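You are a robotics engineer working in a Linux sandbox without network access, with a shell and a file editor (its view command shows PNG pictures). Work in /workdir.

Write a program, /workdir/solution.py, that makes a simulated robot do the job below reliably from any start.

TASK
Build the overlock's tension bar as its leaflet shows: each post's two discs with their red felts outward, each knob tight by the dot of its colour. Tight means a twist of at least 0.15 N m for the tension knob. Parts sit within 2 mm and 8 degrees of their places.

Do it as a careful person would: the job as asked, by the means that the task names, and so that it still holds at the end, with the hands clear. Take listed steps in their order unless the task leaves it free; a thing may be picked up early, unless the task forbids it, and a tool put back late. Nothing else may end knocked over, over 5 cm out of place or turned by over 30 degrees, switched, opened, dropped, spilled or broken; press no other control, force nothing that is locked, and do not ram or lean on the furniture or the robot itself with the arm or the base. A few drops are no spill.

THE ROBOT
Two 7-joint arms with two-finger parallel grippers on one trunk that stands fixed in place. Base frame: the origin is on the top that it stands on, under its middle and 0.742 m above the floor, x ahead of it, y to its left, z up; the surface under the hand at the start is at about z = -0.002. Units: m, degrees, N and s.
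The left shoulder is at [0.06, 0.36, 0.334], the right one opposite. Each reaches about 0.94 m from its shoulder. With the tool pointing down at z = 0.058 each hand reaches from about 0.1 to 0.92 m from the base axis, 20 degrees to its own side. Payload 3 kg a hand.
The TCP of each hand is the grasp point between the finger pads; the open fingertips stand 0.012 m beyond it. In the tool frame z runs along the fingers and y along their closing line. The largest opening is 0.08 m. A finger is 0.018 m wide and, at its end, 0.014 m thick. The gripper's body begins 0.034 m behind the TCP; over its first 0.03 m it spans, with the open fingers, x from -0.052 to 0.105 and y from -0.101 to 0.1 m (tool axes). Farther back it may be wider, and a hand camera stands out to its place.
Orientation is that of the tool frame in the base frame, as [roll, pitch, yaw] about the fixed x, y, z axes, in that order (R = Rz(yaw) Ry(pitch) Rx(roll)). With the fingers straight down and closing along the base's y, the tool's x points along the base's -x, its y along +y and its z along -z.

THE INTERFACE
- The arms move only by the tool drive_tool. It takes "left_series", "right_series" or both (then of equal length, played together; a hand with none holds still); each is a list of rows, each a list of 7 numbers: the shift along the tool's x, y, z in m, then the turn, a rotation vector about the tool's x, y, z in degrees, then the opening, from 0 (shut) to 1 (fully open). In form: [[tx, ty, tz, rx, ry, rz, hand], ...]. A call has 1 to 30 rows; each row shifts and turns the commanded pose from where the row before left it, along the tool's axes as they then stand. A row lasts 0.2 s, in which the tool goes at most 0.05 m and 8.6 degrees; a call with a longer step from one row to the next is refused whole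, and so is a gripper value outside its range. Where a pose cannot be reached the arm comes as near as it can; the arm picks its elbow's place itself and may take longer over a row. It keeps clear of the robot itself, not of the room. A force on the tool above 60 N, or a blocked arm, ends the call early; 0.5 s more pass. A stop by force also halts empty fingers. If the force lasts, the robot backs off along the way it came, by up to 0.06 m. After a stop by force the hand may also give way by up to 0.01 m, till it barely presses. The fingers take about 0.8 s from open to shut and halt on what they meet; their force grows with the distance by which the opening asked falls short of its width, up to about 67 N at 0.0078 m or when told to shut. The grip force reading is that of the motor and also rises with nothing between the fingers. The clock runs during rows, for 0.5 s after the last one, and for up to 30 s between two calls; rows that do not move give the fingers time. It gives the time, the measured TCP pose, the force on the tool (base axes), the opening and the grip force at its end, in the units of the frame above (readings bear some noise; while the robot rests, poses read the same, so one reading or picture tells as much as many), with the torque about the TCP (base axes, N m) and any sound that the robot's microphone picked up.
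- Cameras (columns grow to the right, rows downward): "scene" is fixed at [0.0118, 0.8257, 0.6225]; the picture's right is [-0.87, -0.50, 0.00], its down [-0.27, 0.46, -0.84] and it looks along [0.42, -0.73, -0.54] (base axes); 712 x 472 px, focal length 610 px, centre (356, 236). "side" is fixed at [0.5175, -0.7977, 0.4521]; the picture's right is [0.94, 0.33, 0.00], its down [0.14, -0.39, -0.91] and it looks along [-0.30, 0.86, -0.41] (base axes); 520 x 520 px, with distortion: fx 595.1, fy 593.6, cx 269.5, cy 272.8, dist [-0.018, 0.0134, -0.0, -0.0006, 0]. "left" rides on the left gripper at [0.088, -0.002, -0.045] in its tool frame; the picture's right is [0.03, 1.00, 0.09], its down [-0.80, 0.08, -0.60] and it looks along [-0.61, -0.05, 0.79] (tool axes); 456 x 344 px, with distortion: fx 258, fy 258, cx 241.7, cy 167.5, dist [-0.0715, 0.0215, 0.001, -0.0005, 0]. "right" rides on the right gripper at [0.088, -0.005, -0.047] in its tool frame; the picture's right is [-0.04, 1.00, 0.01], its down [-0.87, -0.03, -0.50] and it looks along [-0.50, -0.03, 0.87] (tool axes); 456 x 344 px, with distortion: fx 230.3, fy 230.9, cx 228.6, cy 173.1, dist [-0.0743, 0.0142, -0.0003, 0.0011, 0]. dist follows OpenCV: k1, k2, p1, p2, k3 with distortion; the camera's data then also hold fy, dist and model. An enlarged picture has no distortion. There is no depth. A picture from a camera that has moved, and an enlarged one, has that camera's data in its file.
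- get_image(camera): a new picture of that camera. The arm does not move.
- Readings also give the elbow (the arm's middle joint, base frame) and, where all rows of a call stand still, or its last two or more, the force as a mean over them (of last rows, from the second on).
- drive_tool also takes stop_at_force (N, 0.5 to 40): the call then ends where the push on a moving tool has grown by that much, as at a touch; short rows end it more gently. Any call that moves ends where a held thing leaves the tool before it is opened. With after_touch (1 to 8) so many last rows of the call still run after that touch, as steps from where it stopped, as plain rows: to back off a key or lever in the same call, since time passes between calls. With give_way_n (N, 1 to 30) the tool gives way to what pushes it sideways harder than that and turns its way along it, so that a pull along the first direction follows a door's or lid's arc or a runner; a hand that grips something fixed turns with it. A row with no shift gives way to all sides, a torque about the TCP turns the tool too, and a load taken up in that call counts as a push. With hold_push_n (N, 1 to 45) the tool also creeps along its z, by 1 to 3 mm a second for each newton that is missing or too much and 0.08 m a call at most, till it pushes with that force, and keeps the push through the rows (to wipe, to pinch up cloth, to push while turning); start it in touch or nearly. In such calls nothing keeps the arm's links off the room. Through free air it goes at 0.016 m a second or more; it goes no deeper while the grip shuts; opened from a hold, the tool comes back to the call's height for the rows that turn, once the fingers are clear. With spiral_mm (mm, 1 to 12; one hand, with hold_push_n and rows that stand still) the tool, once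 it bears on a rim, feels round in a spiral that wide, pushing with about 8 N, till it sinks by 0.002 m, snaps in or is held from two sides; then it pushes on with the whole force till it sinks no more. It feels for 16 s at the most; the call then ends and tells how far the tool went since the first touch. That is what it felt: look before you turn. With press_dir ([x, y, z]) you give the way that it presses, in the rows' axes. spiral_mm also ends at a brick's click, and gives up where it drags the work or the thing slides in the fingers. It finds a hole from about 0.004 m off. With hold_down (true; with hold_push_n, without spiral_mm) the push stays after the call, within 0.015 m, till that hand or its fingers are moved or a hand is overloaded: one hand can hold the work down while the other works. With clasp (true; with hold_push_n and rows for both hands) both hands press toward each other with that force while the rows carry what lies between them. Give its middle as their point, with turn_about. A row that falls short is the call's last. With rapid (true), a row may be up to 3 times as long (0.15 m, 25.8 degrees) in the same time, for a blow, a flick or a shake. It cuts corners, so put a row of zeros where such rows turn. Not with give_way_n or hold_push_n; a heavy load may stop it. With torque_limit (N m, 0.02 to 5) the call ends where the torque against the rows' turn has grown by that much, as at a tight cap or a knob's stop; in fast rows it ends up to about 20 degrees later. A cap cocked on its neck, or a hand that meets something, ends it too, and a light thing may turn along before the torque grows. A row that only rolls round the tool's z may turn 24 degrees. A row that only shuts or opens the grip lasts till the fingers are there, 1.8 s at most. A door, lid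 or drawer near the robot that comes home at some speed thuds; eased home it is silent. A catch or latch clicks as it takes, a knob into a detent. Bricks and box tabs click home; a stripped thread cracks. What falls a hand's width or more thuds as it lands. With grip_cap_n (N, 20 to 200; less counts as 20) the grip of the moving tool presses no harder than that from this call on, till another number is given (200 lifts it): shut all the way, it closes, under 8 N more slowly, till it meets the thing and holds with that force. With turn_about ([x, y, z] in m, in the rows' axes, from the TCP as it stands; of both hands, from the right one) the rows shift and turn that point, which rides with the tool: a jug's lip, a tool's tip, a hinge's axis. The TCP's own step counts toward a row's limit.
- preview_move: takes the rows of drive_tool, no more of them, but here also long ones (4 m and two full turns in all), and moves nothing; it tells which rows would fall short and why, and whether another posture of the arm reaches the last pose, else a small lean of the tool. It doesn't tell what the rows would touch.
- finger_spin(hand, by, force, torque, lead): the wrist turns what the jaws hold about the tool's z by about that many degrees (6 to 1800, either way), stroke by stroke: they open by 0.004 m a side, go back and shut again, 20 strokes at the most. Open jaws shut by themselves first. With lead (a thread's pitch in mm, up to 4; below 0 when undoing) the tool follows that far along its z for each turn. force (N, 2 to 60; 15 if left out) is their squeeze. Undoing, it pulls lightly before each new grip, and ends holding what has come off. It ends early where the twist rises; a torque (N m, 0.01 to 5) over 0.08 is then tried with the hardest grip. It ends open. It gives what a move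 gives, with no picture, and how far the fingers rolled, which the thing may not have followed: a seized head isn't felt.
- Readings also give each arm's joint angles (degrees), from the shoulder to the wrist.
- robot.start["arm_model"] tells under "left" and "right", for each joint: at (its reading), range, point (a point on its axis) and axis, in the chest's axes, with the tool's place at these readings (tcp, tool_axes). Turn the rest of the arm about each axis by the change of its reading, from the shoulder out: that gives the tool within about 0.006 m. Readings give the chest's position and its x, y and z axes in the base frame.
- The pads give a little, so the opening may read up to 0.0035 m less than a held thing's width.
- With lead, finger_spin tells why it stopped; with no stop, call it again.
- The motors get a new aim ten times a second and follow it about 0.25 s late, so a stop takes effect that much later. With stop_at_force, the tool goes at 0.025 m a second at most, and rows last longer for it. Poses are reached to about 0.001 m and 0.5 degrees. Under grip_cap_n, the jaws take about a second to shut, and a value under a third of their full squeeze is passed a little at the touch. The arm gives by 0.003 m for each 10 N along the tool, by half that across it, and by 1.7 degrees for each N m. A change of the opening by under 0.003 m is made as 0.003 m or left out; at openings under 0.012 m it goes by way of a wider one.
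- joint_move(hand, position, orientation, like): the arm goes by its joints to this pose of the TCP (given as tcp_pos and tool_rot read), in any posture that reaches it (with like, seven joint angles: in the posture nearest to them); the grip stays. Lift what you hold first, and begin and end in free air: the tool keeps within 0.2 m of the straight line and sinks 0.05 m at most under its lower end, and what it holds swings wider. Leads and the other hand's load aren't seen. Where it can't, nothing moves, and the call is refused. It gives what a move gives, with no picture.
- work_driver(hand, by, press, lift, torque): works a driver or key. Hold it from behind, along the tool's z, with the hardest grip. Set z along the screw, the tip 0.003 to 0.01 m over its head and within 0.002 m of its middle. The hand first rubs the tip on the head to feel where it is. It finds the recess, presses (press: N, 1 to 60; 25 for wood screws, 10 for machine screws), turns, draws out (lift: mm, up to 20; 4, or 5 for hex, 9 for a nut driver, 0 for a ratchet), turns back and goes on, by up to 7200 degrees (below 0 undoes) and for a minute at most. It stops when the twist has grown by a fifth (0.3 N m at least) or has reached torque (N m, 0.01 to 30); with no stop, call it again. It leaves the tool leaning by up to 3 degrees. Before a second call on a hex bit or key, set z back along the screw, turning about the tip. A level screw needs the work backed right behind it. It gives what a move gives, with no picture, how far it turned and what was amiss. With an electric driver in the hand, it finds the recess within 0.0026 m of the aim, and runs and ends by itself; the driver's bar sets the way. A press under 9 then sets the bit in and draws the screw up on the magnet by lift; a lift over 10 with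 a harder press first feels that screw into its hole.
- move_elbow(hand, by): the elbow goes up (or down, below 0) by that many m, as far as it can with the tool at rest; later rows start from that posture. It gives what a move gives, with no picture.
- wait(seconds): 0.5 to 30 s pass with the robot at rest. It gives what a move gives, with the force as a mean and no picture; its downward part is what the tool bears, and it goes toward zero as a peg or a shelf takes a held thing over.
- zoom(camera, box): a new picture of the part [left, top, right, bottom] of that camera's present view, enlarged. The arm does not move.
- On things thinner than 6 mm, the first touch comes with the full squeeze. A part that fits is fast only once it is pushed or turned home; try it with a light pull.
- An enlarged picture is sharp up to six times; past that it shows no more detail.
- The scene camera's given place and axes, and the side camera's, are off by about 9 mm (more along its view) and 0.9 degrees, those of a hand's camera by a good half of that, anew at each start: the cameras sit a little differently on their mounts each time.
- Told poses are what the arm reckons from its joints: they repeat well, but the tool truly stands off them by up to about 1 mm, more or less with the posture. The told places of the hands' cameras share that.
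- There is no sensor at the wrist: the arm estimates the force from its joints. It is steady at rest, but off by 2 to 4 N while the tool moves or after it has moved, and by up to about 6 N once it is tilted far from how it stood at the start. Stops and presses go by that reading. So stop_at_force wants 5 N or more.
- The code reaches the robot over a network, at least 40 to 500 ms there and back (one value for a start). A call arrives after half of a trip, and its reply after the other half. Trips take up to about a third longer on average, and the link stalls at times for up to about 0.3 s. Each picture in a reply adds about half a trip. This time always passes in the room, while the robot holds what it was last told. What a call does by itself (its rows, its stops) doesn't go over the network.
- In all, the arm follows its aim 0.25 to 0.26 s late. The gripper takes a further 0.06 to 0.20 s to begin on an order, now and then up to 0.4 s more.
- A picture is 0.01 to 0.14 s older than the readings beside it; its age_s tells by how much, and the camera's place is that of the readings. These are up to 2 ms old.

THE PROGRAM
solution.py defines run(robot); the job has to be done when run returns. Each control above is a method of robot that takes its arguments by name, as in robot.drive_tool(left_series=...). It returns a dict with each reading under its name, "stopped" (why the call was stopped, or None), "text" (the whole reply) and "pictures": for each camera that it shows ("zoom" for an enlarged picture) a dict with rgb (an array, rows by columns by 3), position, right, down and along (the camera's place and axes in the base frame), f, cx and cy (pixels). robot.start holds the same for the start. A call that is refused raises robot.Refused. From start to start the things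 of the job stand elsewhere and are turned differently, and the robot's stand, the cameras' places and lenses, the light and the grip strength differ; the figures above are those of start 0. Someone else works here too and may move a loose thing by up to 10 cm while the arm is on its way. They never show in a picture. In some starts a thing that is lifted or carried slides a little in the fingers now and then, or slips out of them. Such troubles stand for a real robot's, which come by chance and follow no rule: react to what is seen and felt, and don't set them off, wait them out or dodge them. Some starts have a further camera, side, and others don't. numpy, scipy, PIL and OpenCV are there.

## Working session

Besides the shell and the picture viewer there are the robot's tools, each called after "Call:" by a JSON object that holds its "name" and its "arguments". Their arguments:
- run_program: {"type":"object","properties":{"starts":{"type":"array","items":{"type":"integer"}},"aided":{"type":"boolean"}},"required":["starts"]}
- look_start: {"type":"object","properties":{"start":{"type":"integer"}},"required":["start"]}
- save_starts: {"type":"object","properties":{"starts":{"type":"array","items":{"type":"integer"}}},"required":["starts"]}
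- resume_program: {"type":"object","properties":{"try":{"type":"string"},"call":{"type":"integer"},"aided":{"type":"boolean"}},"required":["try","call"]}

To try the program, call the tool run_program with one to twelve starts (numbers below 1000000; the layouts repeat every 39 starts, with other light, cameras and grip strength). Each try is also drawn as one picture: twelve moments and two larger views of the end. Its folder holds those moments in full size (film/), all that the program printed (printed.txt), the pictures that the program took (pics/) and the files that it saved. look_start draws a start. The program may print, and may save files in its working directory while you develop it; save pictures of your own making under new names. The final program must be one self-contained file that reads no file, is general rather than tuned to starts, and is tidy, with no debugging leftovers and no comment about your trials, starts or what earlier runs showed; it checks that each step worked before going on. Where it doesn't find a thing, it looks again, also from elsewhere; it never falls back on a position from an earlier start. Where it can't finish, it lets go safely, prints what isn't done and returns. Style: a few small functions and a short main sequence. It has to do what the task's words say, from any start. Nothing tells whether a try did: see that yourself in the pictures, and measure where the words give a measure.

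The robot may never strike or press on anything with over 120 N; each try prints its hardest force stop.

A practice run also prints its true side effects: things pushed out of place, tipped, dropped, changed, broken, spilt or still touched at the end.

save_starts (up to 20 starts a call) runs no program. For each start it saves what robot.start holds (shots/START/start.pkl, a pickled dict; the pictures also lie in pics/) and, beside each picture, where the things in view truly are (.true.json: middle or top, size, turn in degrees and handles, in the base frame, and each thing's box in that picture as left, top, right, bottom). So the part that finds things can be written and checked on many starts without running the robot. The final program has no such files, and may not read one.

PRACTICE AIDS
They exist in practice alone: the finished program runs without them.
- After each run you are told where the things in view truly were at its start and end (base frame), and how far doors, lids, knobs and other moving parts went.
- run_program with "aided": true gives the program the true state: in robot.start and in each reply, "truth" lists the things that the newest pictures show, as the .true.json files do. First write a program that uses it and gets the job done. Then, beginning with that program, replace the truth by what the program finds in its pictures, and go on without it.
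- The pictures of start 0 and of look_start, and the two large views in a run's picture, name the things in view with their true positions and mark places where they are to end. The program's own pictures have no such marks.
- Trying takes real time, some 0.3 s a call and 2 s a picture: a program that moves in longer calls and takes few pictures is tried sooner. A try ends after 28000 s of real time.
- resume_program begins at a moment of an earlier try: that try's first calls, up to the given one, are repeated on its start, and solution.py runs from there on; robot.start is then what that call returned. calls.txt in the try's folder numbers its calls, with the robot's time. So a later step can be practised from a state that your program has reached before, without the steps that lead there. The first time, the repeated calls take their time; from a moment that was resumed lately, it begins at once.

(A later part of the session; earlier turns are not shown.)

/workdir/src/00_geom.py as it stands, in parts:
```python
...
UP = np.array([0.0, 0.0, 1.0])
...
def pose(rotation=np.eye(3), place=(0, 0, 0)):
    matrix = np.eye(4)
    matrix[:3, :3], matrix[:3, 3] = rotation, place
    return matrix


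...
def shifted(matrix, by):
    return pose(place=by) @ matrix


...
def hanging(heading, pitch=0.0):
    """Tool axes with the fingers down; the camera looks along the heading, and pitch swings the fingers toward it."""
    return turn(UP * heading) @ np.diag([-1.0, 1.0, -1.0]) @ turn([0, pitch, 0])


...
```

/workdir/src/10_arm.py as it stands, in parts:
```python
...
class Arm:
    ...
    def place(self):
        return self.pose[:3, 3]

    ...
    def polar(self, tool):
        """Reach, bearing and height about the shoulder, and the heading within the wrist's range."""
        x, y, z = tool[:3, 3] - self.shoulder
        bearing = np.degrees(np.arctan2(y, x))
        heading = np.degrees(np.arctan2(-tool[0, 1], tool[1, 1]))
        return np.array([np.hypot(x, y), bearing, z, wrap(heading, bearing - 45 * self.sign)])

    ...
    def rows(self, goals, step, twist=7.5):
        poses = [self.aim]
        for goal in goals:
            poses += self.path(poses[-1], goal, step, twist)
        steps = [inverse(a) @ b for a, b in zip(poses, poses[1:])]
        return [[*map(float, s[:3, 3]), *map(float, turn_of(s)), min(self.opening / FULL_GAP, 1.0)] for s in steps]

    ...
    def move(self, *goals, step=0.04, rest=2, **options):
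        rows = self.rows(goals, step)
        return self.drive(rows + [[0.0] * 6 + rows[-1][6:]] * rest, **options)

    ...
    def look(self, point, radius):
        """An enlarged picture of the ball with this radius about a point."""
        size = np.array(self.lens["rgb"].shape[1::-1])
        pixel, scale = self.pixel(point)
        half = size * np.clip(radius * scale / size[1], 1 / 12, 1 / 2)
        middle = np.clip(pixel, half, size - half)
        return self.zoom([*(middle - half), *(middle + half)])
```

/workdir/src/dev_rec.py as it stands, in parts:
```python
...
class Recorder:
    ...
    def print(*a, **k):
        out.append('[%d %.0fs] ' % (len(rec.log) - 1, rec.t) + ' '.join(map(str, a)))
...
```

```bash
cd /workdir; cat runs/007*/out.txt | grep '^\[.*(0\.' | cut -d']' -f2- | tr -s ' '; cat runs/007*/out.txt | grep -v '(0\.' | sort -u | cut -c1-260 | head -12
```

```text
 (0.205, 0.432) l 0 r30/13+ B24/9+ B4/1+ B60/15 B59/10 B59/6 B59/2 B59/3 B59/7 B59/11 B60/15
 (0.205, 0.432) l -12 r42/19+ r49/19+ r58/18+ B74/18 B81/14 r87/10 B4/0 B4/0 r84/10 B79/15 r67/16
 (0.205, 0.432) l 15 B55/25 B31/12 r70/22 B43/11 B30/5 B18/2+ r79/4 r75/3 r85/10+ r17/3 r34/8
 (0.205, 0.432) r 0 O68/0 O67/1 O67/3 O64/3 O64/5 O64/6 O64/8 O63/9 O63/10 O61/10 O61/12
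 (0.205, 0.432) r -12 O104/1 O96/2 O64/3 O41/2 B55/4 B45/4 O11/1 O27/4 r81/13 r126/22 r10/2
 (0.205, 0.432) r 15 O19/0 r43/1 r7/0 r37/2 r32/3 r8/1 O111/13 O105/15 O64/10 O21/4 B55/10
 (0.183, 0.33) l 0 r37/19 B27/12 r43/15 r19/5 r19/4 B32/6 B32/4 r20/1 r21/0 r20/2 B24/3
 (0.183, 0.33) l -12 B17/9 B20/8 r49/18 r37/11 r44/10 B50/9 B53/7 r49/3 r45/1 r39/3 B37/5
 (0.183, 0.33) l 15 B7/3 B30/14 B39/14 B3/1 B69/18 B78/14 B74/9 B58/3 B64/2 r74/6 B20/3
 (0.183, 0.33) r 0 O60/0 O55/1 O51/2 B56/4 B57/5 O51/6 O20/3 O20/3 O48/8 B56/11 B58/13
 (0.183, 0.33) r -12 O91/1 B76/2 B53/3 B69/5 B58/6 B28/3 B78/0 B78/0 O36/6 B56/11 O68/15
 (0.183, 0.33) r 15 O28/0 O23/1 O30/1 O61/4 O75/7 O81/10 O91/12 O51/8 B47/8 B71/14 B65/15
 (0.216, 0.483) l 0 r50/22+ r43/15+ r19/5+ r19/4+ r20/3+ r20/1+ r20/0 r20/1 r20/3+ r19/4+ r19/5+
 (0.216, 0.483) l -12 B24/11+ r48/17+ r74/21+ r25/5+ r42/6 r52/4+ B70/2 B68/5 B65/10+ r46/10 r29/8+
 (0.216, 0.483) l 15 B39/17+ B14/5+ r29/8+ r10/2 r68/10+ r39/3+ r14/0+ r13/1+ r32/4+ r62/14+ r4/1
 (0.216, 0.483) r 0 r32/0 r31/1 r30/1 r32/2 r33/2 r32/3 r32/4 r31/4 r32/5 r32/5 r32/6
 (0.216, 0.483) r -12 r41/0 r126/3 O92/4 O71/4 O55/4 r67/6 r125/14 r42/6 r88/14 r131/22 r22/4
 (0.216, 0.483) r 15 r23/0 r108/2 r31/1 r53/4 r53/4 r32/3 r108/12 r23/3 O97/14 O63/10 O40/7
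 (0.303, 0.465) l 0 B39/20+ r35/0+ ok ok ok ok ok ok ok ok ok
 (0.303, 0.465) l -12 ok ok ok ok ok r57/7+ r71/4+ r71/4+ r56/7+ ok ok
 (0.303, 0.465) l 15 r32/16+ r10/4+ B61/22+ ok ok ok ok ok ok ok ok
 (0.303, 0.465) r 0 r39/0 r38/1 r39/1 r38/2 r36/3 r37/4 r37/4 r38/5 r38/6 r40/7 r37/7
 (0.303, 0.465) r -12 r49/0 r129/2 r74/3 r42/2 r41/3 r74/7 r130/15 r47/7 r94/15 r8/1 r29/6
 (0.303, 0.465) r 15 r31/0 r115/3 r37/1 r60/3 r59/5 r39/4 r115/14 r32/4 r65/10 r20/3 r12/2
 (0.28, 0.36) l 0 B10/5+ B50/23+ B42/16+ B33/10+ B19/5+ B19/3+ B19/2+ B19/0+ B19/1+ B19/2+ r20/4+
 (0.28, 0.36) l -12 B39/21+ r9/4+ B51/20+ B44/14+ B47/12+ B55/9+ B59/6+ B58/3 B52/3+ B42/5+ r32/6+
 (0.28, 0.36) l 15 B41/22+ B18/8+ B47/18+ B18/6+ B63/15+ B36/6+ ok ok ok B40/5+ r67/13+
 (0.28, 0.36) r 0 ok ok ok ok ok ok ok ok ok ok ok
 (0.28, 0.36) r -12 O10/0 B4/0 ok ok ok ok ok ok ok ok ok
 (0.28, 0.36) r 15 ok ok ok r30/0 r40/0 ok ok ok ok ok ok
 (0.16, 0.15) l 0 r47/24+ r26/12+ r20/8+ r9/3+ r78/24+ r77/19+ r78/14+ r77/10+ r77/6+ r78/2+ r77/2+
 (0.16, 0.15) l -12 B19/10+ ok ok r61/21+ r44/13+ r67/16+ r77/15+ r78/10+ r70/5+ r50/1+ r68/2+
 (0.16, 0.15) l 15 r17/8+ r38/16+ r56/23+ r9/3+ r22/7+ ok ok ok ok r17/1+ r69/3+
 (0.16, 0.15) r 0 ok ok ok ok ok ok ok ok ok ok ok
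 (0.16, 0.15) r -12 ok ok ok ok ok ok ok ok ok ok ok
 (0.16, 0.15) r 15 ok ok ok ok ok ok ok ok ok ok ok
[1 4s] None [  1.8 -31.9 -21.3 130.1 -11.2  80.2  10.4]
[1 5s] None [  5.  -32.4 -23.8 129.9 -12.6  80.8  11.6]
[1 6s] None [  4.4 -32.3 -23.4 129.9 -12.2  80.7  11.6]
[134 7s] right hand would fall short: R (R : the arm would meet the robot's body; short by # m and # degrees; no clear posture reaches the last pose from here; it does with the tool turned by [#, #, #] degrees about the base axes)
[134 8s] left hand would fall short: R (R : joint # at its end (# is at the shoulder); short by # m and # degrees; another posture of the arm reaches the last pose)
[134 8s] left hand would fall short: R (R : the arm would meet the robot's body; short by # m and # degrees; no clear posture reaches the last pose from here; it does with the tool turned by [-#, -#, -#] degrees about the base axes)
[2 7s] None [-23.5 -29.4  -1.5 130.5  -0.8  78.8   0.4]
[2 8s] None [ -2.  -31.1 -18.4 130.1  -9.6  80.    8.7]
[2 8s] None [-28.6 -29.4   2.6 130.5   1.3  78.8  -1.5]
every row is in reach
left hand would fall short: R (R : joint # at its end (# is at the shoulder); short by # m and # degrees; another posture of the arm reaches the last pose)
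left hand would fall short: R (R : joint # at its end (# is at the shoulder); short by # m and # degrees; no clear posture reaches the last pose from here)
```

```bash
cd /workdir; cat > tmp/exp.py <<'EOF'

import re
def run(robot):
    arms = L, R = [Arm(robot, 'left'), Arm(robot, 'right')]
    park = lambda a: pose(hanging(a.sign * 25), [0.42, a.sign * 0.53, 0.45])
    for a in arms:
        a.move(shifted(a.aim, UP * (0.40 - a.place[2])), park(a))
    for x,y in [(0.183,0.33),(0.194,0.381)]:
        b=L.polar(pose(place=[x,y,0]))[1]
        for a in arms:
            a.opening=0.034
            for pitch,rels in ((-16,(150,180,210)),(-22,(150,180,210)),(-28,(150,180,210)),(40,(-90,-60,-30,0,30,60))):
                for rel in rels:
                    T=pose(hanging(b+rel,pitch),[x,y,0.015])@pose(place=[0,0,-0.0075])
                    t=robot.preview_move(**{a.side+'_series':a.rows([shifted(T,UP*0.08),T],0.1,25)})['text']
                    print((x,y),a.side[0],pitch,rel,t[t.find('(')+1:].replace('the arm would meet','').replace('reaches the last pose','').replace('degrees about the base axes','').replace('it does with the tool turned',''))
    T=pose(hanging(60),[0.325,0.335,0.06]); R.opening=0
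    print(R.move(shifted(T,UP*0.06),T),R.place)
    v=R.look(np.array([0.32,0.33,0.004]),0.05); print(robot.truth)
    print(R.move(shifted(T,-UP*0.06),step=0.003,stop_at_force=6,rest=0),R.place,R.force)
    print(R.move(shifted(R.aim,[0.008,-0.015,0]),step=0.002,hold_push_n=15),R.place,R.force,robot.last['text'][-300:])
    R.move(shifted(T,UP*0.06))
    v=R.look(np.array([0.32,0.33,0.004]),0.05); print(robot.truth)
EOF
cat src/00_geom.py src/10_arm.py tmp/exp.py src/dev_rec.py > solution.py
```

```text
(no output)
```

Call:
{"name": "run_program", "arguments": {"starts": [86], "aided": true}}

```text
start 86: the program ran to its end; ended at 14 s after 63 calls; force stops 0; side effects: none; picture: runs/008_start86/film.png
truly, at the start (base frame, m): tension bar middle [0.211, 0.11, 0.027], turned -82.0 degrees; tension disc middle [0.216, 0.483, 0.015], turned 68.0 degrees; tension disc middle [0.303, 0.465, 0.015], turned -105.0 degrees; needle spring middle [0.264, -0.286, 0.012], turned -75.0 degrees; tension disc middle [0.293, 0.414, 0.015], turned 83.0 degrees; tension disc middle [0.205, 0.432, 0.015], turned 94.0 degrees; needle spring middle [0.361, -0.248, 0.012], turned 161.0 degrees; tension disc middle [0.194, 0.381, 0.015], turned -110.0 degrees; tension disc middle [0.282, 0.363, 0.015], turned 83.0 degrees; looper spring middle [0.263, -0.204, 0.012], turned 105.0 degrees; tension disc middle [0.271, 0.311, 0.015], turned -128.0 degrees; tension disc middle [0.183, 0.33, 0.015], turned 69.0 degrees; looper spring middle [0.258, -0.143, 0.012], turned 63.0 degrees; tension knob middle [0.435, -0.24, 0.014], turned 141.0 degrees; tension knob middle [0.441, -0.097, 0.006], turned -89.0 degrees; tension knob middle [0.424, -0.284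, 0.014], turned 87.0 degrees
truly, at the end (base frame, m): tension bar middle [0.211, 0.11, 0.027], turned -82.0 degrees; tension disc middle [0.216, 0.483, 0.015], turned 68.0 degrees; tension disc middle [0.303, 0.465, 0.015], turned -105.0 degrees; needle spring middle [0.264, -0.286, 0.012], turned -75.0 degrees; tension disc middle [0.293, 0.414, 0.015], turned 83.0 degrees; tension disc middle [0.205, 0.432, 0.015], turned 94.0 degrees; needle spring middle [0.361, -0.248, 0.012], turned 161.0 degrees; tension disc middle [0.194, 0.381, 0.015], turned -110.0 degrees; tension disc middle [0.282, 0.363, 0.015], turned 83.0 degrees; looper spring middle [0.263, -0.204, 0.012], turned 105.0 degrees; tension disc middle [0.271, 0.311, 0.015], turned -128.0 degrees; tension disc middle [0.183, 0.33, 0.015], turned 69.0 degrees; looper spring middle [0.258, -0.143, 0.012], turned 63.0 degrees; tension knob middle [0.435, -0.24, 0.014], turned 141.0 degrees; tension knob middle [0.441, -0.097, 0.006], turned -89.0 degrees; tension knob middle [0.424, -0.284, 0.014], turned 87.0 degrees
CRASH call
    try: r = f(**kw)
             ~^^^^^^
           ~~~~~~~~~~~~^^
Refused: row 26 steps farther than a row can; nothing moved

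real 26 s Traceback (most recent call last):
  File "solution.py", line 274, in run
    try: _run(rec)
         ~~~~^^^^^
  File "solution.py", line 239, in run
    print(R.move(shifted(T,UP*0.06),T),R.place)
```

```bash
cd /workdir; cat runs/008*/out.txt | cut -d']' -f2- | sed 's/short by//; s/ degrees//; s/of the arm//; s/ from here//' | cut -c1-700
```

```text
 (0.183, 0.33) l -16 150 row 8:  the robot's body;  0.045 m and 25.0; no clear posture ;  by [0.0, 15.0, 3.0] )
 (0.183, 0.33) l -16 180 row 7:  the robot's body;  0.051 m and 24.0; no clear posture ;  by [4.0, 15.0, 0.0] )
 (0.183, 0.33) l -16 210 row 6: joint 2, 4 at its end (1 is at the shoulder);  0.057 m and 23.0; no clear posture ;  by [-8.0, 29.0, 0.0] )
 (0.183, 0.33) l -22 150 row 8:  the robot's body;  0.022 m and 11.0; no clear posture ;  by [0.0, 14.0, 4.0] )
 (0.183, 0.33) l -22 180 row 7:  the robot's body;  0.036 m and 17.0; no clear posture ;  by [-7.0, 13.0, 4.0] )
 (0.183, 0.33) l -22 210 row 6: joint 2, 4 at its end (1 is at the shoulder);  0.054 m and 22.0; no clear posture ;  by [-4.0, 14.0, 0.0] )
 (0.183, 0.33) l -28 150 row 10:  the robot's body;  0.041 m and 23.0; no clear posture ;  by [-10.0, 9.0, 7.0] )
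 (0.183, 0.33) l -28 180 row 7:  the robot's body;  0.011 m and 5.0; another posture  )
 (0.183, 0.33) l -28 210 row 6: joint 2, 4 at its end (1 is at the shoulder);  0.049 m and 20.0; no clear posture ;  by [13.0, 4.0, -7.0] )
 (0.183, 0.33) l 40 -90 row 5:  the robot's body;  0.032 m and 9.0; no clear posture )
 (0.183, 0.33) l 40 -60 row 6: joint 2, 4 at its end (1 is at the shoulder);  0.043 m and 10.0; no clear posture )
 (0.183, 0.33) l 40 -30 row 6:  the robot's body;  0.009 m and 2.0; no clear posture ;  by [1.0, 13.0, 7.0] )
 (0.183, 0.33) l 40 0 row 7:  the robot's body;  0.035 m and 0.0; no clear posture ;  by [-5.0, 12.0, 7.0] )
 (0.183, 0.33) l 40 30 row 7:  the robot's body;  0.059 m and 0.0; no clear posture ;  by [-4.0, 14.0, 0.0] )
 (0.183, 0.33) l 40 60 row 6:  the robot's body;  0.038 m and 4.0; no clear posture )
 (0.183, 0.33) r -16 150 row 11:  the robot's body;  0.009 m and 1.0; no clear posture ;  by [0.0, 15.0, 3.0] )
 (0.183, 0.33) r -16 180 row 12:  the robot's body;  0.074 m and 0.0; no clear posture ;  by [-7.0, 13.0, 3.0] )
 (0.183, 0.33) r -16 210 row 12:  the robot's body;  0.075 m and 0.0; no clear posture ;  by [7.0, 13.0, -3.0] )
 (0.183, 0.33) r -22 150 row 11:  the other arm;  0.016 m and 2.0; no clear posture ;  by [0.0, 14.0, 4.0] )
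 (0.183, 0.33) r -22 180 row 12:  the robot's body;  0.069 m and 0.0; no clear posture ;  by [-7.0, 13.0, 4.0] )
 (0.183, 0.33) r -22 210 row 11:  the other arm;  0.006 m and 1.0; no clear posture ;  by [6.0, 13.0, -4.0] )
 (0.183, 0.33) r -28 150 row 11:  the other arm;  0.006 m and 1.0; no clear posture ;  by [-10.0, 9.0, 7.0] )
 (0.183, 0.33) r -28 180 every row is in reach
 (0.183, 0.33) r -28 210 row 12:  the robot's body;  0.065 m and 0.0; no clear posture ;  by [13.0, 4.0, -7.0] )
 (0.183, 0.33) r 40 -90 row 12:  the robot's body;  0.085 m and 18.0; no clear posture )
 (0.183, 0.33) r 40 -60 row 13:  the robot's body;  0.047 m and 11.0; no clear posture )
 (0.183, 0.33) r 40 -30 row 11:  the robot's body;  0.005 m and 0.0; no clear posture ;  by [1.0, 13.0, 7.0] )
 (0.183, 0.33) r 40 0 row 12:  the robot's body;  0.032 m and 0.0; no clear posture ;  by [4.0, 15.0, 0.0] )
 (0.183, 0.33) r 40 30 row 12:  the robot's body;  0.032 m and 0.0; no clear posture ;  by [22.0, 6.0, -19.0] )
 (0.183, 0.33) r 40 60 row 11: the arm is stretched;  0.082 m and 5.0; no clear posture )
 (0.194, 0.381) l -16 150 row 8:  the robot's body;  0.036 m and 18.0; no clear posture ;  by [-13.0, 5.0, 4.0] )
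 (0.194, 0.381) l -16 180 row 6: joint 2, 4 at its end (1 is at the shoulder);  0.008 m and 3.0; no clear posture ;  by [-12.0, 9.0, 3.0] )
 (0.194, 0.381) l -16 210 row 5: joint 2, 4 at its end (1 is at the shoulder);  0.016 m and 5.0; no clear posture ;  by [11.0, 9.0, -4.0] )
 (0.194, 0.381) l -22 150 row 8:  the robot's body;  0.011 m and 6.0; another posture  )
 (0.194, 0.381) l -22 180 row 7: joint 2, 4, 7 at its end (1 is at the shoulder);  0.026 m and 11.0; another posture  )
 (0.194, 0.381) l -22 210 row 6: joint 2, 4 at its end (1 is at the shoulder);  0.062 m and 23.0; another posture  )
 (0.194, 0.381) l -28 150 row 9:  the robot's body;  0.024 m and 13.0; another posture  )
 (0.194, 0.381) l -28 180 row 7: joint 4, 7 at its end (1 is at the shoulder);  0.008 m and 3.0; another posture  )
 (0.194, 0.381) l -28 210 row 6: joint 2, 4 at its end (1 is at the shoulder);  0.022 m and 8.0; another posture  )
 (0.194, 0.381) l 40 -90 row 4:  the robot's body;  0.01 m and 3.0; no clear posture )
 (0.194, 0.381) l 40 -60 row 5:  the robot's body;  0.052 m and 11.0; no clear posture )
 (0.194, 0.381) l 40 -30 row 6:  the robot's body;  0.034 m and 0.0; no clear posture ;  by [-11.0, 4.0, 10.0] )
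 (0.194, 0.381) l 40 0 row 6:  the robot's body;  0.034 m and 0.0; no clear posture ;  by [-10.0, 9.0, 7.0] )
 (0.194, 0.381) l 40 30 row 6:  the robot's body;  0.034 m and 0.0; no clear posture ;  by [-13.0, 3.0, 7.0] )
 (0.194, 0.381) l 40 60 row 5:  the robot's body;  0.021 m and 3.0; no clear posture ;  by [-28.0, 11.0, 0.0] )
 (0.194, 0.381) r -16 150 row 12:  the robot's body;  0.072 m and 0.0; no clear posture ;  by [5.0, 14.0, 0.0] )
 (0.194, 0.381) r -16 180 every row is in reach
 (0.194, 0.381) r -16 210 row 12:  the other arm;  0.02 m and 3.0; no clear posture ;  by [22.0, 18.0, -8.0] )
 (0.194, 0.381) r -22 150 every row is in reach
 (0.194, 0.381) r -22 180 every row is in reach
 (0.194, 0.381) r -22 210 row 12: the arm is stretched;  0.025 m and 4.0; no clear posture )
 (0.194, 0.381) r -28 150 every row is in reach
 (0.194, 0.381) r -28 180 every row is in reach
 (0.194, 0.381) r -28 210 row 12: the arm is stretched;  0.067 m and 11.0; no clear posture )
 (0.194, 0.381) r 40 -90 row 13:  the robot's body;  0.075 m and 16.0; no clear posture )
 (0.194, 0.381) r 40 -60 row 11:  the robot's body;  0.019 m and 1.0; no clear posture )
 (0.194, 0.381) r 40 -30 row 12:  the robot's body;  0.031 m and 0.0; no clear posture ;  by [11.0, 7.0, -7.0] )
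 (0.194, 0.381) r 40 0 row 12: the arm is stretched;  0.025 m and 1.0; no clear posture )
 (0.194, 0.381) r 40 30 row 11: the arm is stretched;  0.097 m and 5.0; no clear posture )
 (0.194, 0.381) r 40 60 row 10: the arm is stretched;  0.045 m and 4.0; no clear posture )
Traceback (most recent call last):
  File "solution.py", line 274, in run
    try: _run(rec)
         ~~~~^^^^^
  File "solution.py", line 239, in run
    print(R.move(shifted(T,UP*0.06),T),R.place)
          ~~~~~~^^^^^^^^^^^^^^^^^^^^^^
  File "solution.py", line 191, in move
 * 6 + rows[-1][6:]] * rest, **options)
           ~~~~~~~~~~^^^^^^^^^^^^^^^^^^^^^^^^^^^^^^^^^^^^^^^^^^^^^^^^^^^^^
  File "solution.py", line 184, in drive
}, **options))
                      ~~~~~~~~~~~~~~~~~~~~~^^^^^^^^^^^^^^^^^^^^^^^^^^^^^^^^^^^^^^^^^^^^^^^^^^^^^^^^^^^^^^
  File "solution.py", line 257, in call
    try: r = f(**kw)
             ~^^^^^^
           ~~~~~~~~~~~~^^
)
Refused: row 26 steps farther than a row can; nothing moved
```

```bash
cd /workdir && ls && cat src/00_geom.py src/10_arm.py src/20_edges.py src/dev_rec.py
```

```text
lib0.py
pics
runs
shots
solution.py
src
start0
tmp
tools
"""Builds the overlock's tension bar: two discs, a spring and a knob on each of its four posts."""
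import itertools
from dataclasses import dataclass
from functools import cached_property

import cv2
import numpy as np
from scipy import ndimage, optimize
from scipy.spatial.transform import Rotation

MM = 0.001
UP = np.array([0.0, 0.0, 1.0])


class Trouble(Exception):
    """A step did not work as it should."""


# ---------------------------------------------------------------- geometry

def pose(rotation=np.eye(3), place=(0, 0, 0)):
    matrix = np.eye(4)
    matrix[:3, :3], matrix[:3, 3] = rotation, place
    return matrix


def turn(vector):
    """Rotation matrix of a rotation vector in degrees."""
    return Rotation.from_rotvec(np.array(vector, float), degrees=True).as_matrix()


def turn_of(rotation):
    return Rotation.from_matrix(rotation[:3, :3]).as_rotvec(degrees=True)


def apply(matrix, points):
    return np.asarray(points) @ matrix[:3, :3].T + matrix[:3, 3]


def shifted(matrix, by):
    return pose(place=by) @ matrix


def unit(vectors):
    return vectors / np.maximum(np.linalg.norm(vectors, axis=-1, keepdims=True), 1e-12)


def length(vectors):
    return np.linalg.norm(vectors, axis=-1)


def angle_between(a, b):
    return np.degrees(np.arccos(np.clip(unit(a) @ unit(b), -1, 1)))


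def swing(a, b):
    """The smallest rotation that takes direction a to direction b."""
    return turn(unit(np.cross(a, b)) * angle_between(a, b))


def wrap(degrees, middle=0.0):
    return (degrees - middle + 180) % 360 - 180 + middle


def hanging(heading, pitch=0.0):
    """Tool axes with the fingers down; the camera looks along the heading, and pitch swings the fingers toward it."""
    return turn(UP * heading) @ np.diag([-1.0, 1.0, -1.0]) @ turn([0, pitch, 0])


inverse = np.linalg.inv


class View:
    """An undistorted picture with its camera's pose."""

    def __init__(self, picture, correction):
        self.rgb = picture["rgb"]
        axes = np.array([picture["right"], picture["down"], picture["along"]]).T
        self.told = pose(Rotation.from_matrix(axes).as_matrix(), picture["position"])
        self.pose = self.told @ correction
        self.f, self.middle = picture["f"], np.array([picture["cx"], picture["cy"]]) - 0.5

    @property
    def eye(self):
        return self.pose[:3, 3]

    @cached_property
    def logs(self):
        """Smoothed log colours, in which an edge is as strong in shade as in light."""
        return np.log(cv2.GaussianBlur(np.float32(self.rgb), (0, 0), 1.2) + 20)

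    def project(self, points):
        local = (points - self.eye) @ self.pose[:3, :3]
        return local[..., :2] / np.maximum(local[..., 2:], 1e-6) * self.f + self.middle

    def rays(self, pixels):
        flat = (np.asarray(pixels) - self.middle) / self.f
        return unit(np.concatenate([flat, np.ones_like(flat[..., :1])], -1) @ self.pose[:3, :3].T)

    def on_level(self, pixels, z):
        rays = self.rays(pixels)
        return self.eye + rays * (z - self.eye[2]) / np.minimum(rays[..., 2:], -1e-3)

    def scale(self, point):
        """Pixels per metre at a point."""
        return self.f / ((point - self.eye) @ self.pose[:3, 2])

    def shows(self, pixels, margin=2):
        return np.all((pixels >= margin) & (pixels < np.array(self.rgb.shape[1::-1]) - 1 - margin), -1)


def sample(image, pixels):
    """Bilinear values of an image at a two-dimensional array of pixel places."""
    return cv2.remap(image, np.float32(pixels), None, cv2.INTER_LINEAR, borderMode=cv2.BORDER_REPLICATE)


# ---------------------------------------------------------------- one arm with its camera

FULL_GAP = 0.08


class Arm:
    def __init__(self, robot, side):
        self.robot, self.side, self.sign = robot, side, 1 if side == "left" else -1
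        start = robot.start
        self.shoulder = np.add(start["chest position"], start["arm_model"][side]["point"][0])
        self.read(start, resync=True)
        self.opening = self.gap
        self.lens = start["pictures"][side]
        self.mount = inverse(self.pose) @ View(self.lens, np.eye(4)).told
        self.correction = np.eye(4)

    def read(self, reply, resync=False):
        rotation = Rotation.from_euler("xyz", reply[f"{self.side}_tool_rot"], degrees=True).as_matrix()
        self.pose = pose(rotation, reply[f"{self.side}_tcp_pos"])
        self.gap = reply[f"{self.side}_finger_gap"]
        self.force = np.array(reply[f"{self.side}_wrist_force"])
        self.torque = np.array(reply[f"{self.side}_wrist_torque"])
        self.joints = np.array(reply[f"{self.side}_joint angles"])
        if resync or reply["stopped"]:
            self.aim = self.pose
        return reply

    @property
    def place(self):
        return self.pose[:3, 3]

    @property
    def camera(self):
        """The camera's pose in the tool frame."""
        return self.mount @ self.correction

    def polar(self, tool):
        """Reach, bearing and height about the shoulder, and the heading within the wrist's range."""
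        x, y, z = tool[:3, 3] - self.shoulder
        bearing = np.degrees(np.arctan2(y, x))
        heading = np.degrees(np.arctan2(-tool[0, 1], tool[1, 1]))
        return np.array([np.hypot(x, y), bearing, z, wrap(heading, bearing - 45 * self.sign)])

    def path(self, start, goal, step, twist):
        """Poses from start to goal: short ways run straight, long ones swing round the shoulder."""
        a, b = self.polar(start), self.polar(goal)
        way = goal[:3, 3] - start[:3, 3]
        tilt = turn_of(turn(UP * -b[3]) @ goal[:3, :3] @ start[:3, :3].T @ turn(UP * a[3]))
        count = int(max(1.1 * length(way) / step, np.hypot(b[3] - a[3], length(tilt)) / twist)) + 1
        for t in np.arange(1, count + 1) / count:
            reach, bearing, z, heading = a + (b - a) * t
            place = self.shoulder + turn(UP * bearing) @ [reach, 0, z]
            rotation = turn(UP * heading) @ turn(tilt * t) @ turn(UP * -a[3]) @ start[:3, :3]
            yield pose(rotation, place if length(way[:2]) > 0.06 else start[:3, 3] + way * t)

    def rows(self, goals, step, twist=7.5):
        poses = [self.aim]
        for goal in goals:
            poses += self.path(poses[-1], goal, step, twist)
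        steps = [inverse(a) @ b for a, b in zip(poses, poses[1:])]
        return [[*map(float, s[:3, 3]), *map(float, turn_of(s)), min(self.opening / FULL_GAP, 1.0)] for s in steps]

    def drive(self, rows, **options):
        """Plays rows; returns why the arm stopped, or None."""
        for first in range(0, len(rows), 30):
            for row in rows[first:first + 30]:
                self.aim = self.aim @ pose(turn(row[3:6]), row[:3])
            reply = self.read(self.robot.drive_tool(**{f"{self.side}_series": rows[first:first + 30]}, **options))
            if reply["stopped"]:
                return reply["stopped"]
        return None

    def move(self, *goals, step=0.04, rest=2, **options):
        rows = self.rows(goals, step)
        return self.drive(rows + [[0.0] * 6 + rows[-1][6:]] * rest, **options)

    def set_opening(self, opening, **options):
        self.opening = float(opening)
        return self.drive([[0.0] * 6 + [min(self.opening / FULL_GAP, 1.0)]] * 2, **options)

    def zoom(self, box):
        height, width = self.lens["rgb"].shape[:2]
        box = np.clip(box, 0, [width, height, width, height])
        reply = self.robot.zoom(camera=self.side, box=[float(edge) for edge in box])
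        return View(reply["pictures"]["zoom"], self.correction)

    def pixel(self, point):
        """Where a point lies in the plain picture, and the pixels per metre there."""
        local = apply(inverse(self.pose @ self.camera), point)
        flat = local[:2] / max(local[2], 1e-3)
        k1, k2 = self.lens.get("dist", [0, 0])[:2]
        bend = 1 + k1 * (flat @ flat) + k2 * (flat @ flat) ** 2
        return flat * bend * self.lens["f"] + [self.lens["cx"], self.lens["cy"]], self.lens["f"] * length(local) / max(local[2], 1e-3) ** 2

    def sees(self, point, radius):
        pixel, scale = self.pixel(point)
        return bool(np.all(pixel > radius * scale) and np.all(pixel < np.array(self.lens["rgb"].shape[1::-1]) - radius * scale))

    def look(self, point, radius):
        """An enlarged picture of the ball with this radius about a point."""
        size = np.array(self.lens["rgb"].shape[1::-1])
        pixel, scale = self.pixel(point)
        half = size * np.clip(radius * scale / size[1], 1 / 12, 1 / 2)
        middle = np.clip(pixel, half, size - half)
        return self.zoom([*(middle - half), *(middle + half)])


# ---------------------------------------------------------------- fitting outlines to pictures
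# An outline is an array [point, 2, 3]: points on a thing's edges, each with a second point just along the edge.

def ring(radius, z=0.0, count=48, middle=(0, 0)):
    angles = np.linspace(0, 2 * np.pi, count, endpoint=False)[:, None] + [0, 1e-3]
    return np.stack([middle[0] + radius * np.cos(angles), middle[1] + radius * np.sin(angles), z + 0 * angles], -1)


def line(start, end, count):
    share = np.linspace(0, 1, count)[:, None, None] + [[0], [1e-3]]
    return np.multiply(start, 1 - share) + np.multiply(end, share)


def edge_pixels(view, outline):
    pixels = view.project(outline)
    return pixels[:, 0], unit(pixels[:, 1] - pixels[:, 0])[:, ::-1] * [1, -1]


def best_shift(view, outline, reach, grain):
    """The shift across the line of sight, within reach, that lays an outline best on the picture's edges."""
    middle = outline[:, 0].mean(0)
    scale = view.scale(middle)
    logs = cv2.GaussianBlur(view.logs, (0, 0), 0.6 * grain * scale) * np.float32(grain * scale / 8)
    du, dv = cv2.Sobel(logs, -1, 1, 0), cv2.Sobel(logs, -1, 0, 1)
    tensor = np.stack([(du * du).sum(2), (du * dv).sum(2), (dv * dv).sum(2)], -1)
    steps = np.arange(-int(reach / grain), int(reach / grain) + 1) * grain
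    shifts = np.array([s for s in itertools.product(steps, steps) if np.hypot(*s) <= reach])
    pixels, normals = edge_pixels(view, outline)
    places = pixels + shifts[:, None] * scale
    uu, uv, vv = np.moveaxis(sample(tensor, places), -1, 0)
    across = uu * normals[:, 0] ** 2 + 2 * uv * normals[:, 0] * normals[:, 1] + vv * normals[:, 1] ** 2
    strength = np.sqrt(uu + vv)
    score = ((across / (uu + vv + 1e-9)) ** 6 * strength / (strength + 0.04) * view.shows(places)).mean(1)
    return view.pose[:3, :2] @ shifts[score.argmax()], score.max()


def nearest_edges(view, outline, reach):
    """For each point of an outline: the picture's edge within reach of it, the normal, and how sure it is (0 to 1)."""
    pixels, normals = edge_pixels(view, outline)
    span = max(reach * view.scale(outline[:, 0].mean(0)), 2.0) + 1
    steps = np.arange(-int(2 * span), int(2 * span) + 1) / 2
    places = pixels[:, None] + normals[:, None] * steps[:, None]
    along = (normals[:, ::-1] * [1, -1])[:, None]
    profile = sum(sample(view.logs, places + along * k) for k in (-2, 0, 2)) / 3
    slope = length(ndimage.gaussian_filter1d(profile, 1.5, axis=1, order=1, mode="nearest")) * 2
    before, here, after = slope[:, :-2], slope[:, 1:-1], slope[:, 2:]
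    sure = here ** 2 / (here ** 2 + 0.015 ** 2) * (here >= before) * (here > after)
    pick = np.arange(len(pixels)), (sure * here ** 0.3 * np.exp(-(steps[1:-1] / span) ** 2)).argmax(1)
    fine = (after - before)[pick] / np.maximum(2 * (2 * here - before - after)[pick], 1e-9)
    found = pixels + normals * (steps[1:-1][pick[1]] + np.clip(fine, -1, 1) / 2)[:, None]
    return found, normals, sure[pick] * view.shows(found, 3)


def misses(view, outline, edges):
    """Distances in pixels from an outline's points to their edges."""
    return ((view.project(outline[:, 0]) - edges[0]) * edges[1]).sum(1)


def softened(errors):
    """Residuals that count less and less once they pass 1."""
    return np.sign(errors) * np.sqrt(np.log1p(errors ** 2))


import pickle as _pickle, time as _time, traceback as _tb
class Recorder:
    def __init__(s, robot):
        s._r = robot; s.start = robot.start; s.Refused = robot.Refused; s.log = [('start', {}, s._pack(robot.start), None)]; s.tag = None; s.truth = robot.start.get('truth'); s.t = 0
    def _pack(s, r):
        r = dict(r); r['pictures'] = {k: dict(v, rgb=cv2.imencode('.png', v['rgb'], [cv2.IMWRITE_PNG_COMPRESSION, 1])[1].tobytes()) for k, v in r.get('pictures', {}).items()}
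        return r
    def __getattr__(s, name):
        f = getattr(s._r, name)
        def call(**kw):
            try: r = f(**kw)
            except s._r.Refused as e:
                s.log.append((name, kw, {'refused': str(e)}, s.tag)); raise
            s.log.append((name, kw, s._pack(r), s.tag)); s.truth = r.get('truth'); s.t = r.get('t', s.t); s.last = r
            return r
        return call
    def save(s):
        _pickle.dump(s.log, open('log.pkl', 'wb'))
_run = run
def run(robot):
    np.set_printoptions(precision=4, suppress=True, linewidth=200)
    rec = Recorder(robot); t0 = _time.time()
    import builtins, io
    global print
    out = []
    def print(*a, **k):
        out.append('[%d %.0fs] ' % (len(rec.log) - 1, rec.t) + ' '.join(map(str, a)))
    try: _run(rec)
    except Exception: out.append(_tb.format_exc()); builtins.print('CRASH', out[-1][-300:])
    finally:
        rec.save(); open('out.txt', 'w').write('\n'.join(out) + '\n'); builtins.print('real %.0f s' % (_time.time() - t0), out[-1][:200] if out else '')
```

```bash
cd /workdir && cat tools/dev.py tools/mont.py tmp/exp.py tmp/collect.py && ls tmp runs
```

```text
import sys, glob, pickle, re, cv2, numpy as np
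sys.path.insert(0,'/workdir/tools')
from mont import mont
np.set_printoptions(precision=3,suppress=True,linewidth=200)
def load(run):
    return pickle.load(open(run+'/log.pkl','rb'))
def pic(entry,cam='zoom'):
    p=entry[2]['pictures'][cam]; return dict(p,rgb=cv2.imdecode(np.frombuffer(p['rgb'],np.uint8),1))
def start_of(log):
    s=dict(log[0][2]); s['pictures']={k:pic(log[0],k) for k in s['pictures']}; return s
class Stub:
    def __init__(s,log): s.start=start_of(log)
def bgr(im,text=None):
    im=np.ascontiguousarray(im[:,:,::-1]); im=cv2.resize(im,(456,344)) if abs(im.shape[0]-344)>20 and text=='fit' else im
    if text: cv2.putText(im,str(text),(3,22),0,0.7,(0,255,255),2)
    return im
def source(upto='99'):
    return ''.join(open(f).read() for f in sorted(glob.glob('/workdir/src/[0-9]*.py')) if f.split('/')[-1][:2]<=upto)
def module(upto='99'):
    open('/workdir/tmp/sol.py','w').write(source(upto)); sys.path.insert(0,'/workdir/tmp'); import sol; return sol
import sys, cv2, numpy as np
def mont(files, out, cols=3, rot=False, scale=1.0, label=True):
    ims=[]
    for f in files:
        im=cv2.imread(f) if isinstance(f,str) else f
        if rot: im=np.ascontiguousarray(im[::-1,::-1])
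        if scale!=1: im=cv2.resize(im,None,fx=scale,fy=scale,interpolation=cv2.INTER_AREA if scale<1 else cv2.INTER_CUBIC)
        if label and isinstance(f,str): cv2.putText(im,'/'.join(f.split('/')[-3:]).replace('pics/','').replace('.png',''),(3,12),0,0.4,(0,255,255),1)
        ims.append(im)
    H=max(i.shape[0] for i in ims);W=max(i.shape[1] for i in ims)
    rows=(len(ims)+cols-1)//cols
    M=np.zeros((rows*H,cols*W,3),np.uint8)
    for k,i in enumerate(ims):
        M[k//cols*H:k//cols*H+i.shape[0],k%cols*W:k%cols*W+i.shape[1]]=i
    cv2.imwrite(out,M)
if __name__=='__main__':
    import argparse
    p=argparse.ArgumentParser();p.add_argument('out');p.add_argument('files',nargs='+');p.add_argument('-c',type=int,default=3);p.add_argument('-r',action='store_true');p.add_argument('-s',type=float,default=1)
    a=p.parse_args();mont(a.files,a.out,a.c,a.r,a.s)

import re
def run(robot):
    arms = L, R = [Arm(robot, 'left'), Arm(robot, 'right')]
    park = lambda a: pose(hanging(a.sign * 25), [0.42, a.sign * 0.53, 0.45])
    for a in arms:
        a.move(shifted(a.aim, UP * (0.40 - a.place[2])), park(a))
    for x,y in [(0.183,0.33),(0.194,0.381)]:
        b=L.polar(pose(place=[x,y,0]))[1]
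        for a in arms:
            a.opening=0.034
            for pitch,rels in ((-16,(150,180,210)),(-22,(150,180,210)),(-28,(150,180,210)),(40,(-90,-60,-30,0,30,60))):
                for rel in rels:
                    T=pose(hanging(b+rel,pitch),[x,y,0.015])@pose(place=[0,0,-0.0075])
                    t=robot.preview_move(**{a.side+'_series':a.rows([shifted(T,UP*0.08),T],0.1,25)})['text']
                    print((x,y),a.side[0],pitch,rel,t[t.find('(')+1:].replace('the arm would meet','').replace('reaches the last pose','').replace('degrees about the base axes','').replace('it does with the tool turned',''))
    T=pose(hanging(60),[0.325,0.335,0.06]); R.opening=0
    print(R.move(shifted(T,UP*0.06),T),R.place)
    v=R.look(np.array([0.32,0.33,0.004]),0.05); print(robot.truth)
    print(R.move(shifted(T,-UP*0.06),step=0.003,stop_at_force=6,rest=0),R.place,R.force)
    print(R.move(shifted(R.aim,[0.008,-0.015,0]),step=0.002,hold_push_n=15),R.place,R.force,robot.last['text'][-300:])
    R.move(shifted(T,UP*0.06))
    v=R.look(np.array([0.32,0.33,0.004]),0.05); print(robot.truth)


def survey_pose(arm, y, x=0.31, z=0.37, lean=0):
    axis = arm.camera[:3, 2]
    tool = pose(hanging(0, np.degrees(np.arctan2(-axis[0], axis[2])) - lean))
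    return shifted(tool, np.array([x, y, z]) - apply(tool, arm.camera[:3, 3]))

def run(robot):
    arms = [Arm(robot, 'left'), Arm(robot, 'right')]
    things = {}
    def note():
        for t in robot.truth or []:
            if 'centre' in t: things[(t['name'], tuple(np.round(np.array(t['centre'])[:2] / 0.01)))] = t
    note()
    park = lambda a: pose(hanging(a.sign * 25), [0.42, a.sign * 0.53, 0.40])
    for a in arms:
        print(a.move(shifted(a.aim, UP * (0.40 - a.place[2])), park(a)), a.joints)
    for a in arms:
        H, W = a.lens['rgb'].shape[:2]
        for y in (0.40, 0.24, 0.08):
            print(a.move(survey_pose(a, a.sign * y, lean=8)), a.joints)
            robot.tag = ('survey', a.side); a.zoom([0, 0, W, H]); note()
            for u, v in itertools.product((0.14, 0.42), (0, 0.28, 0.56)):
                robot.tag = ('tile', a.side); a.zoom([u * W, v * H, (u + 0.44) * W, (v + 0.44) * H])
            for t in list(things.values()):
                if 'bar' not in t['name'] and abs(np.clip(t['centre'][1], -0.45, 0.45) - a.sign * y) < 0.08:
                    robot.tag = ('far', a.side, t); a.look(np.array(t['centre']), 0.03)
            for s in (-1, 1):
                robot.tag = ('finger', a.side, s, a.gap); a.look(apply(a.pose, [0.009, s * (a.gap / 2 + 0.005), 0.008]), 0.014)
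        bar = [t for t in things.values() if 'bar' in t['name']][0]
        B = pose(turn(UP * bar['yaw']), [*bar['centre'][:2], bar['foot_top_z'][0]])
        bearing = a.polar(B)[1]
        for k, (rel, z, pitch) in enumerate([(0, 0.2, 20), (-60, 0.13, 0), (0, 0.13, 0), (60, 0.13, 0), (0, 0.085, 0), (0, 0.24, 0)]):
            a.opening = [0.08, 0.06, 0.04, 0.02, 0.027, 0.08][k]
            T = pose(hanging(bearing + rel, pitch), [*bar['centre'][:2], z])
            T = shifted(T, -T[:3, 0] * [1, 1, 0] * 0.02)
            print(a.move(T, rest=4), a.joints)
            robot.tag = ('bar', a.side, bar); a.zoom([0, 0, W, H])
            for i in range(4):
                P = apply(B, [(i - 1.5) * 0.064, -0.01, 0.03])
                if a.sees(P, 0.01):
                    robot.tag = ('post', a.side, bar, i); a.look(P, 0.033)
            for s in (-1, 1):
                robot.tag = ('finger', a.side, s, a.gap); a.look(apply(a.pose, [0.009, s * (a.gap / 2 + 0.005), 0.008]), 0.014)
        print(a.move(park(a)), a.joints)
runs:
002_start0
004_start0
005_start0
006_start0
006_start17
006_start19
006_start4
007_start47
007_start8
007_start86
008_start86

tmp:
a.png
b.png
ba.pkl
ba.py
c.png
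collect.py
d.py
exp.py
gba.pkl
gba.py
sol.py
v.py
```

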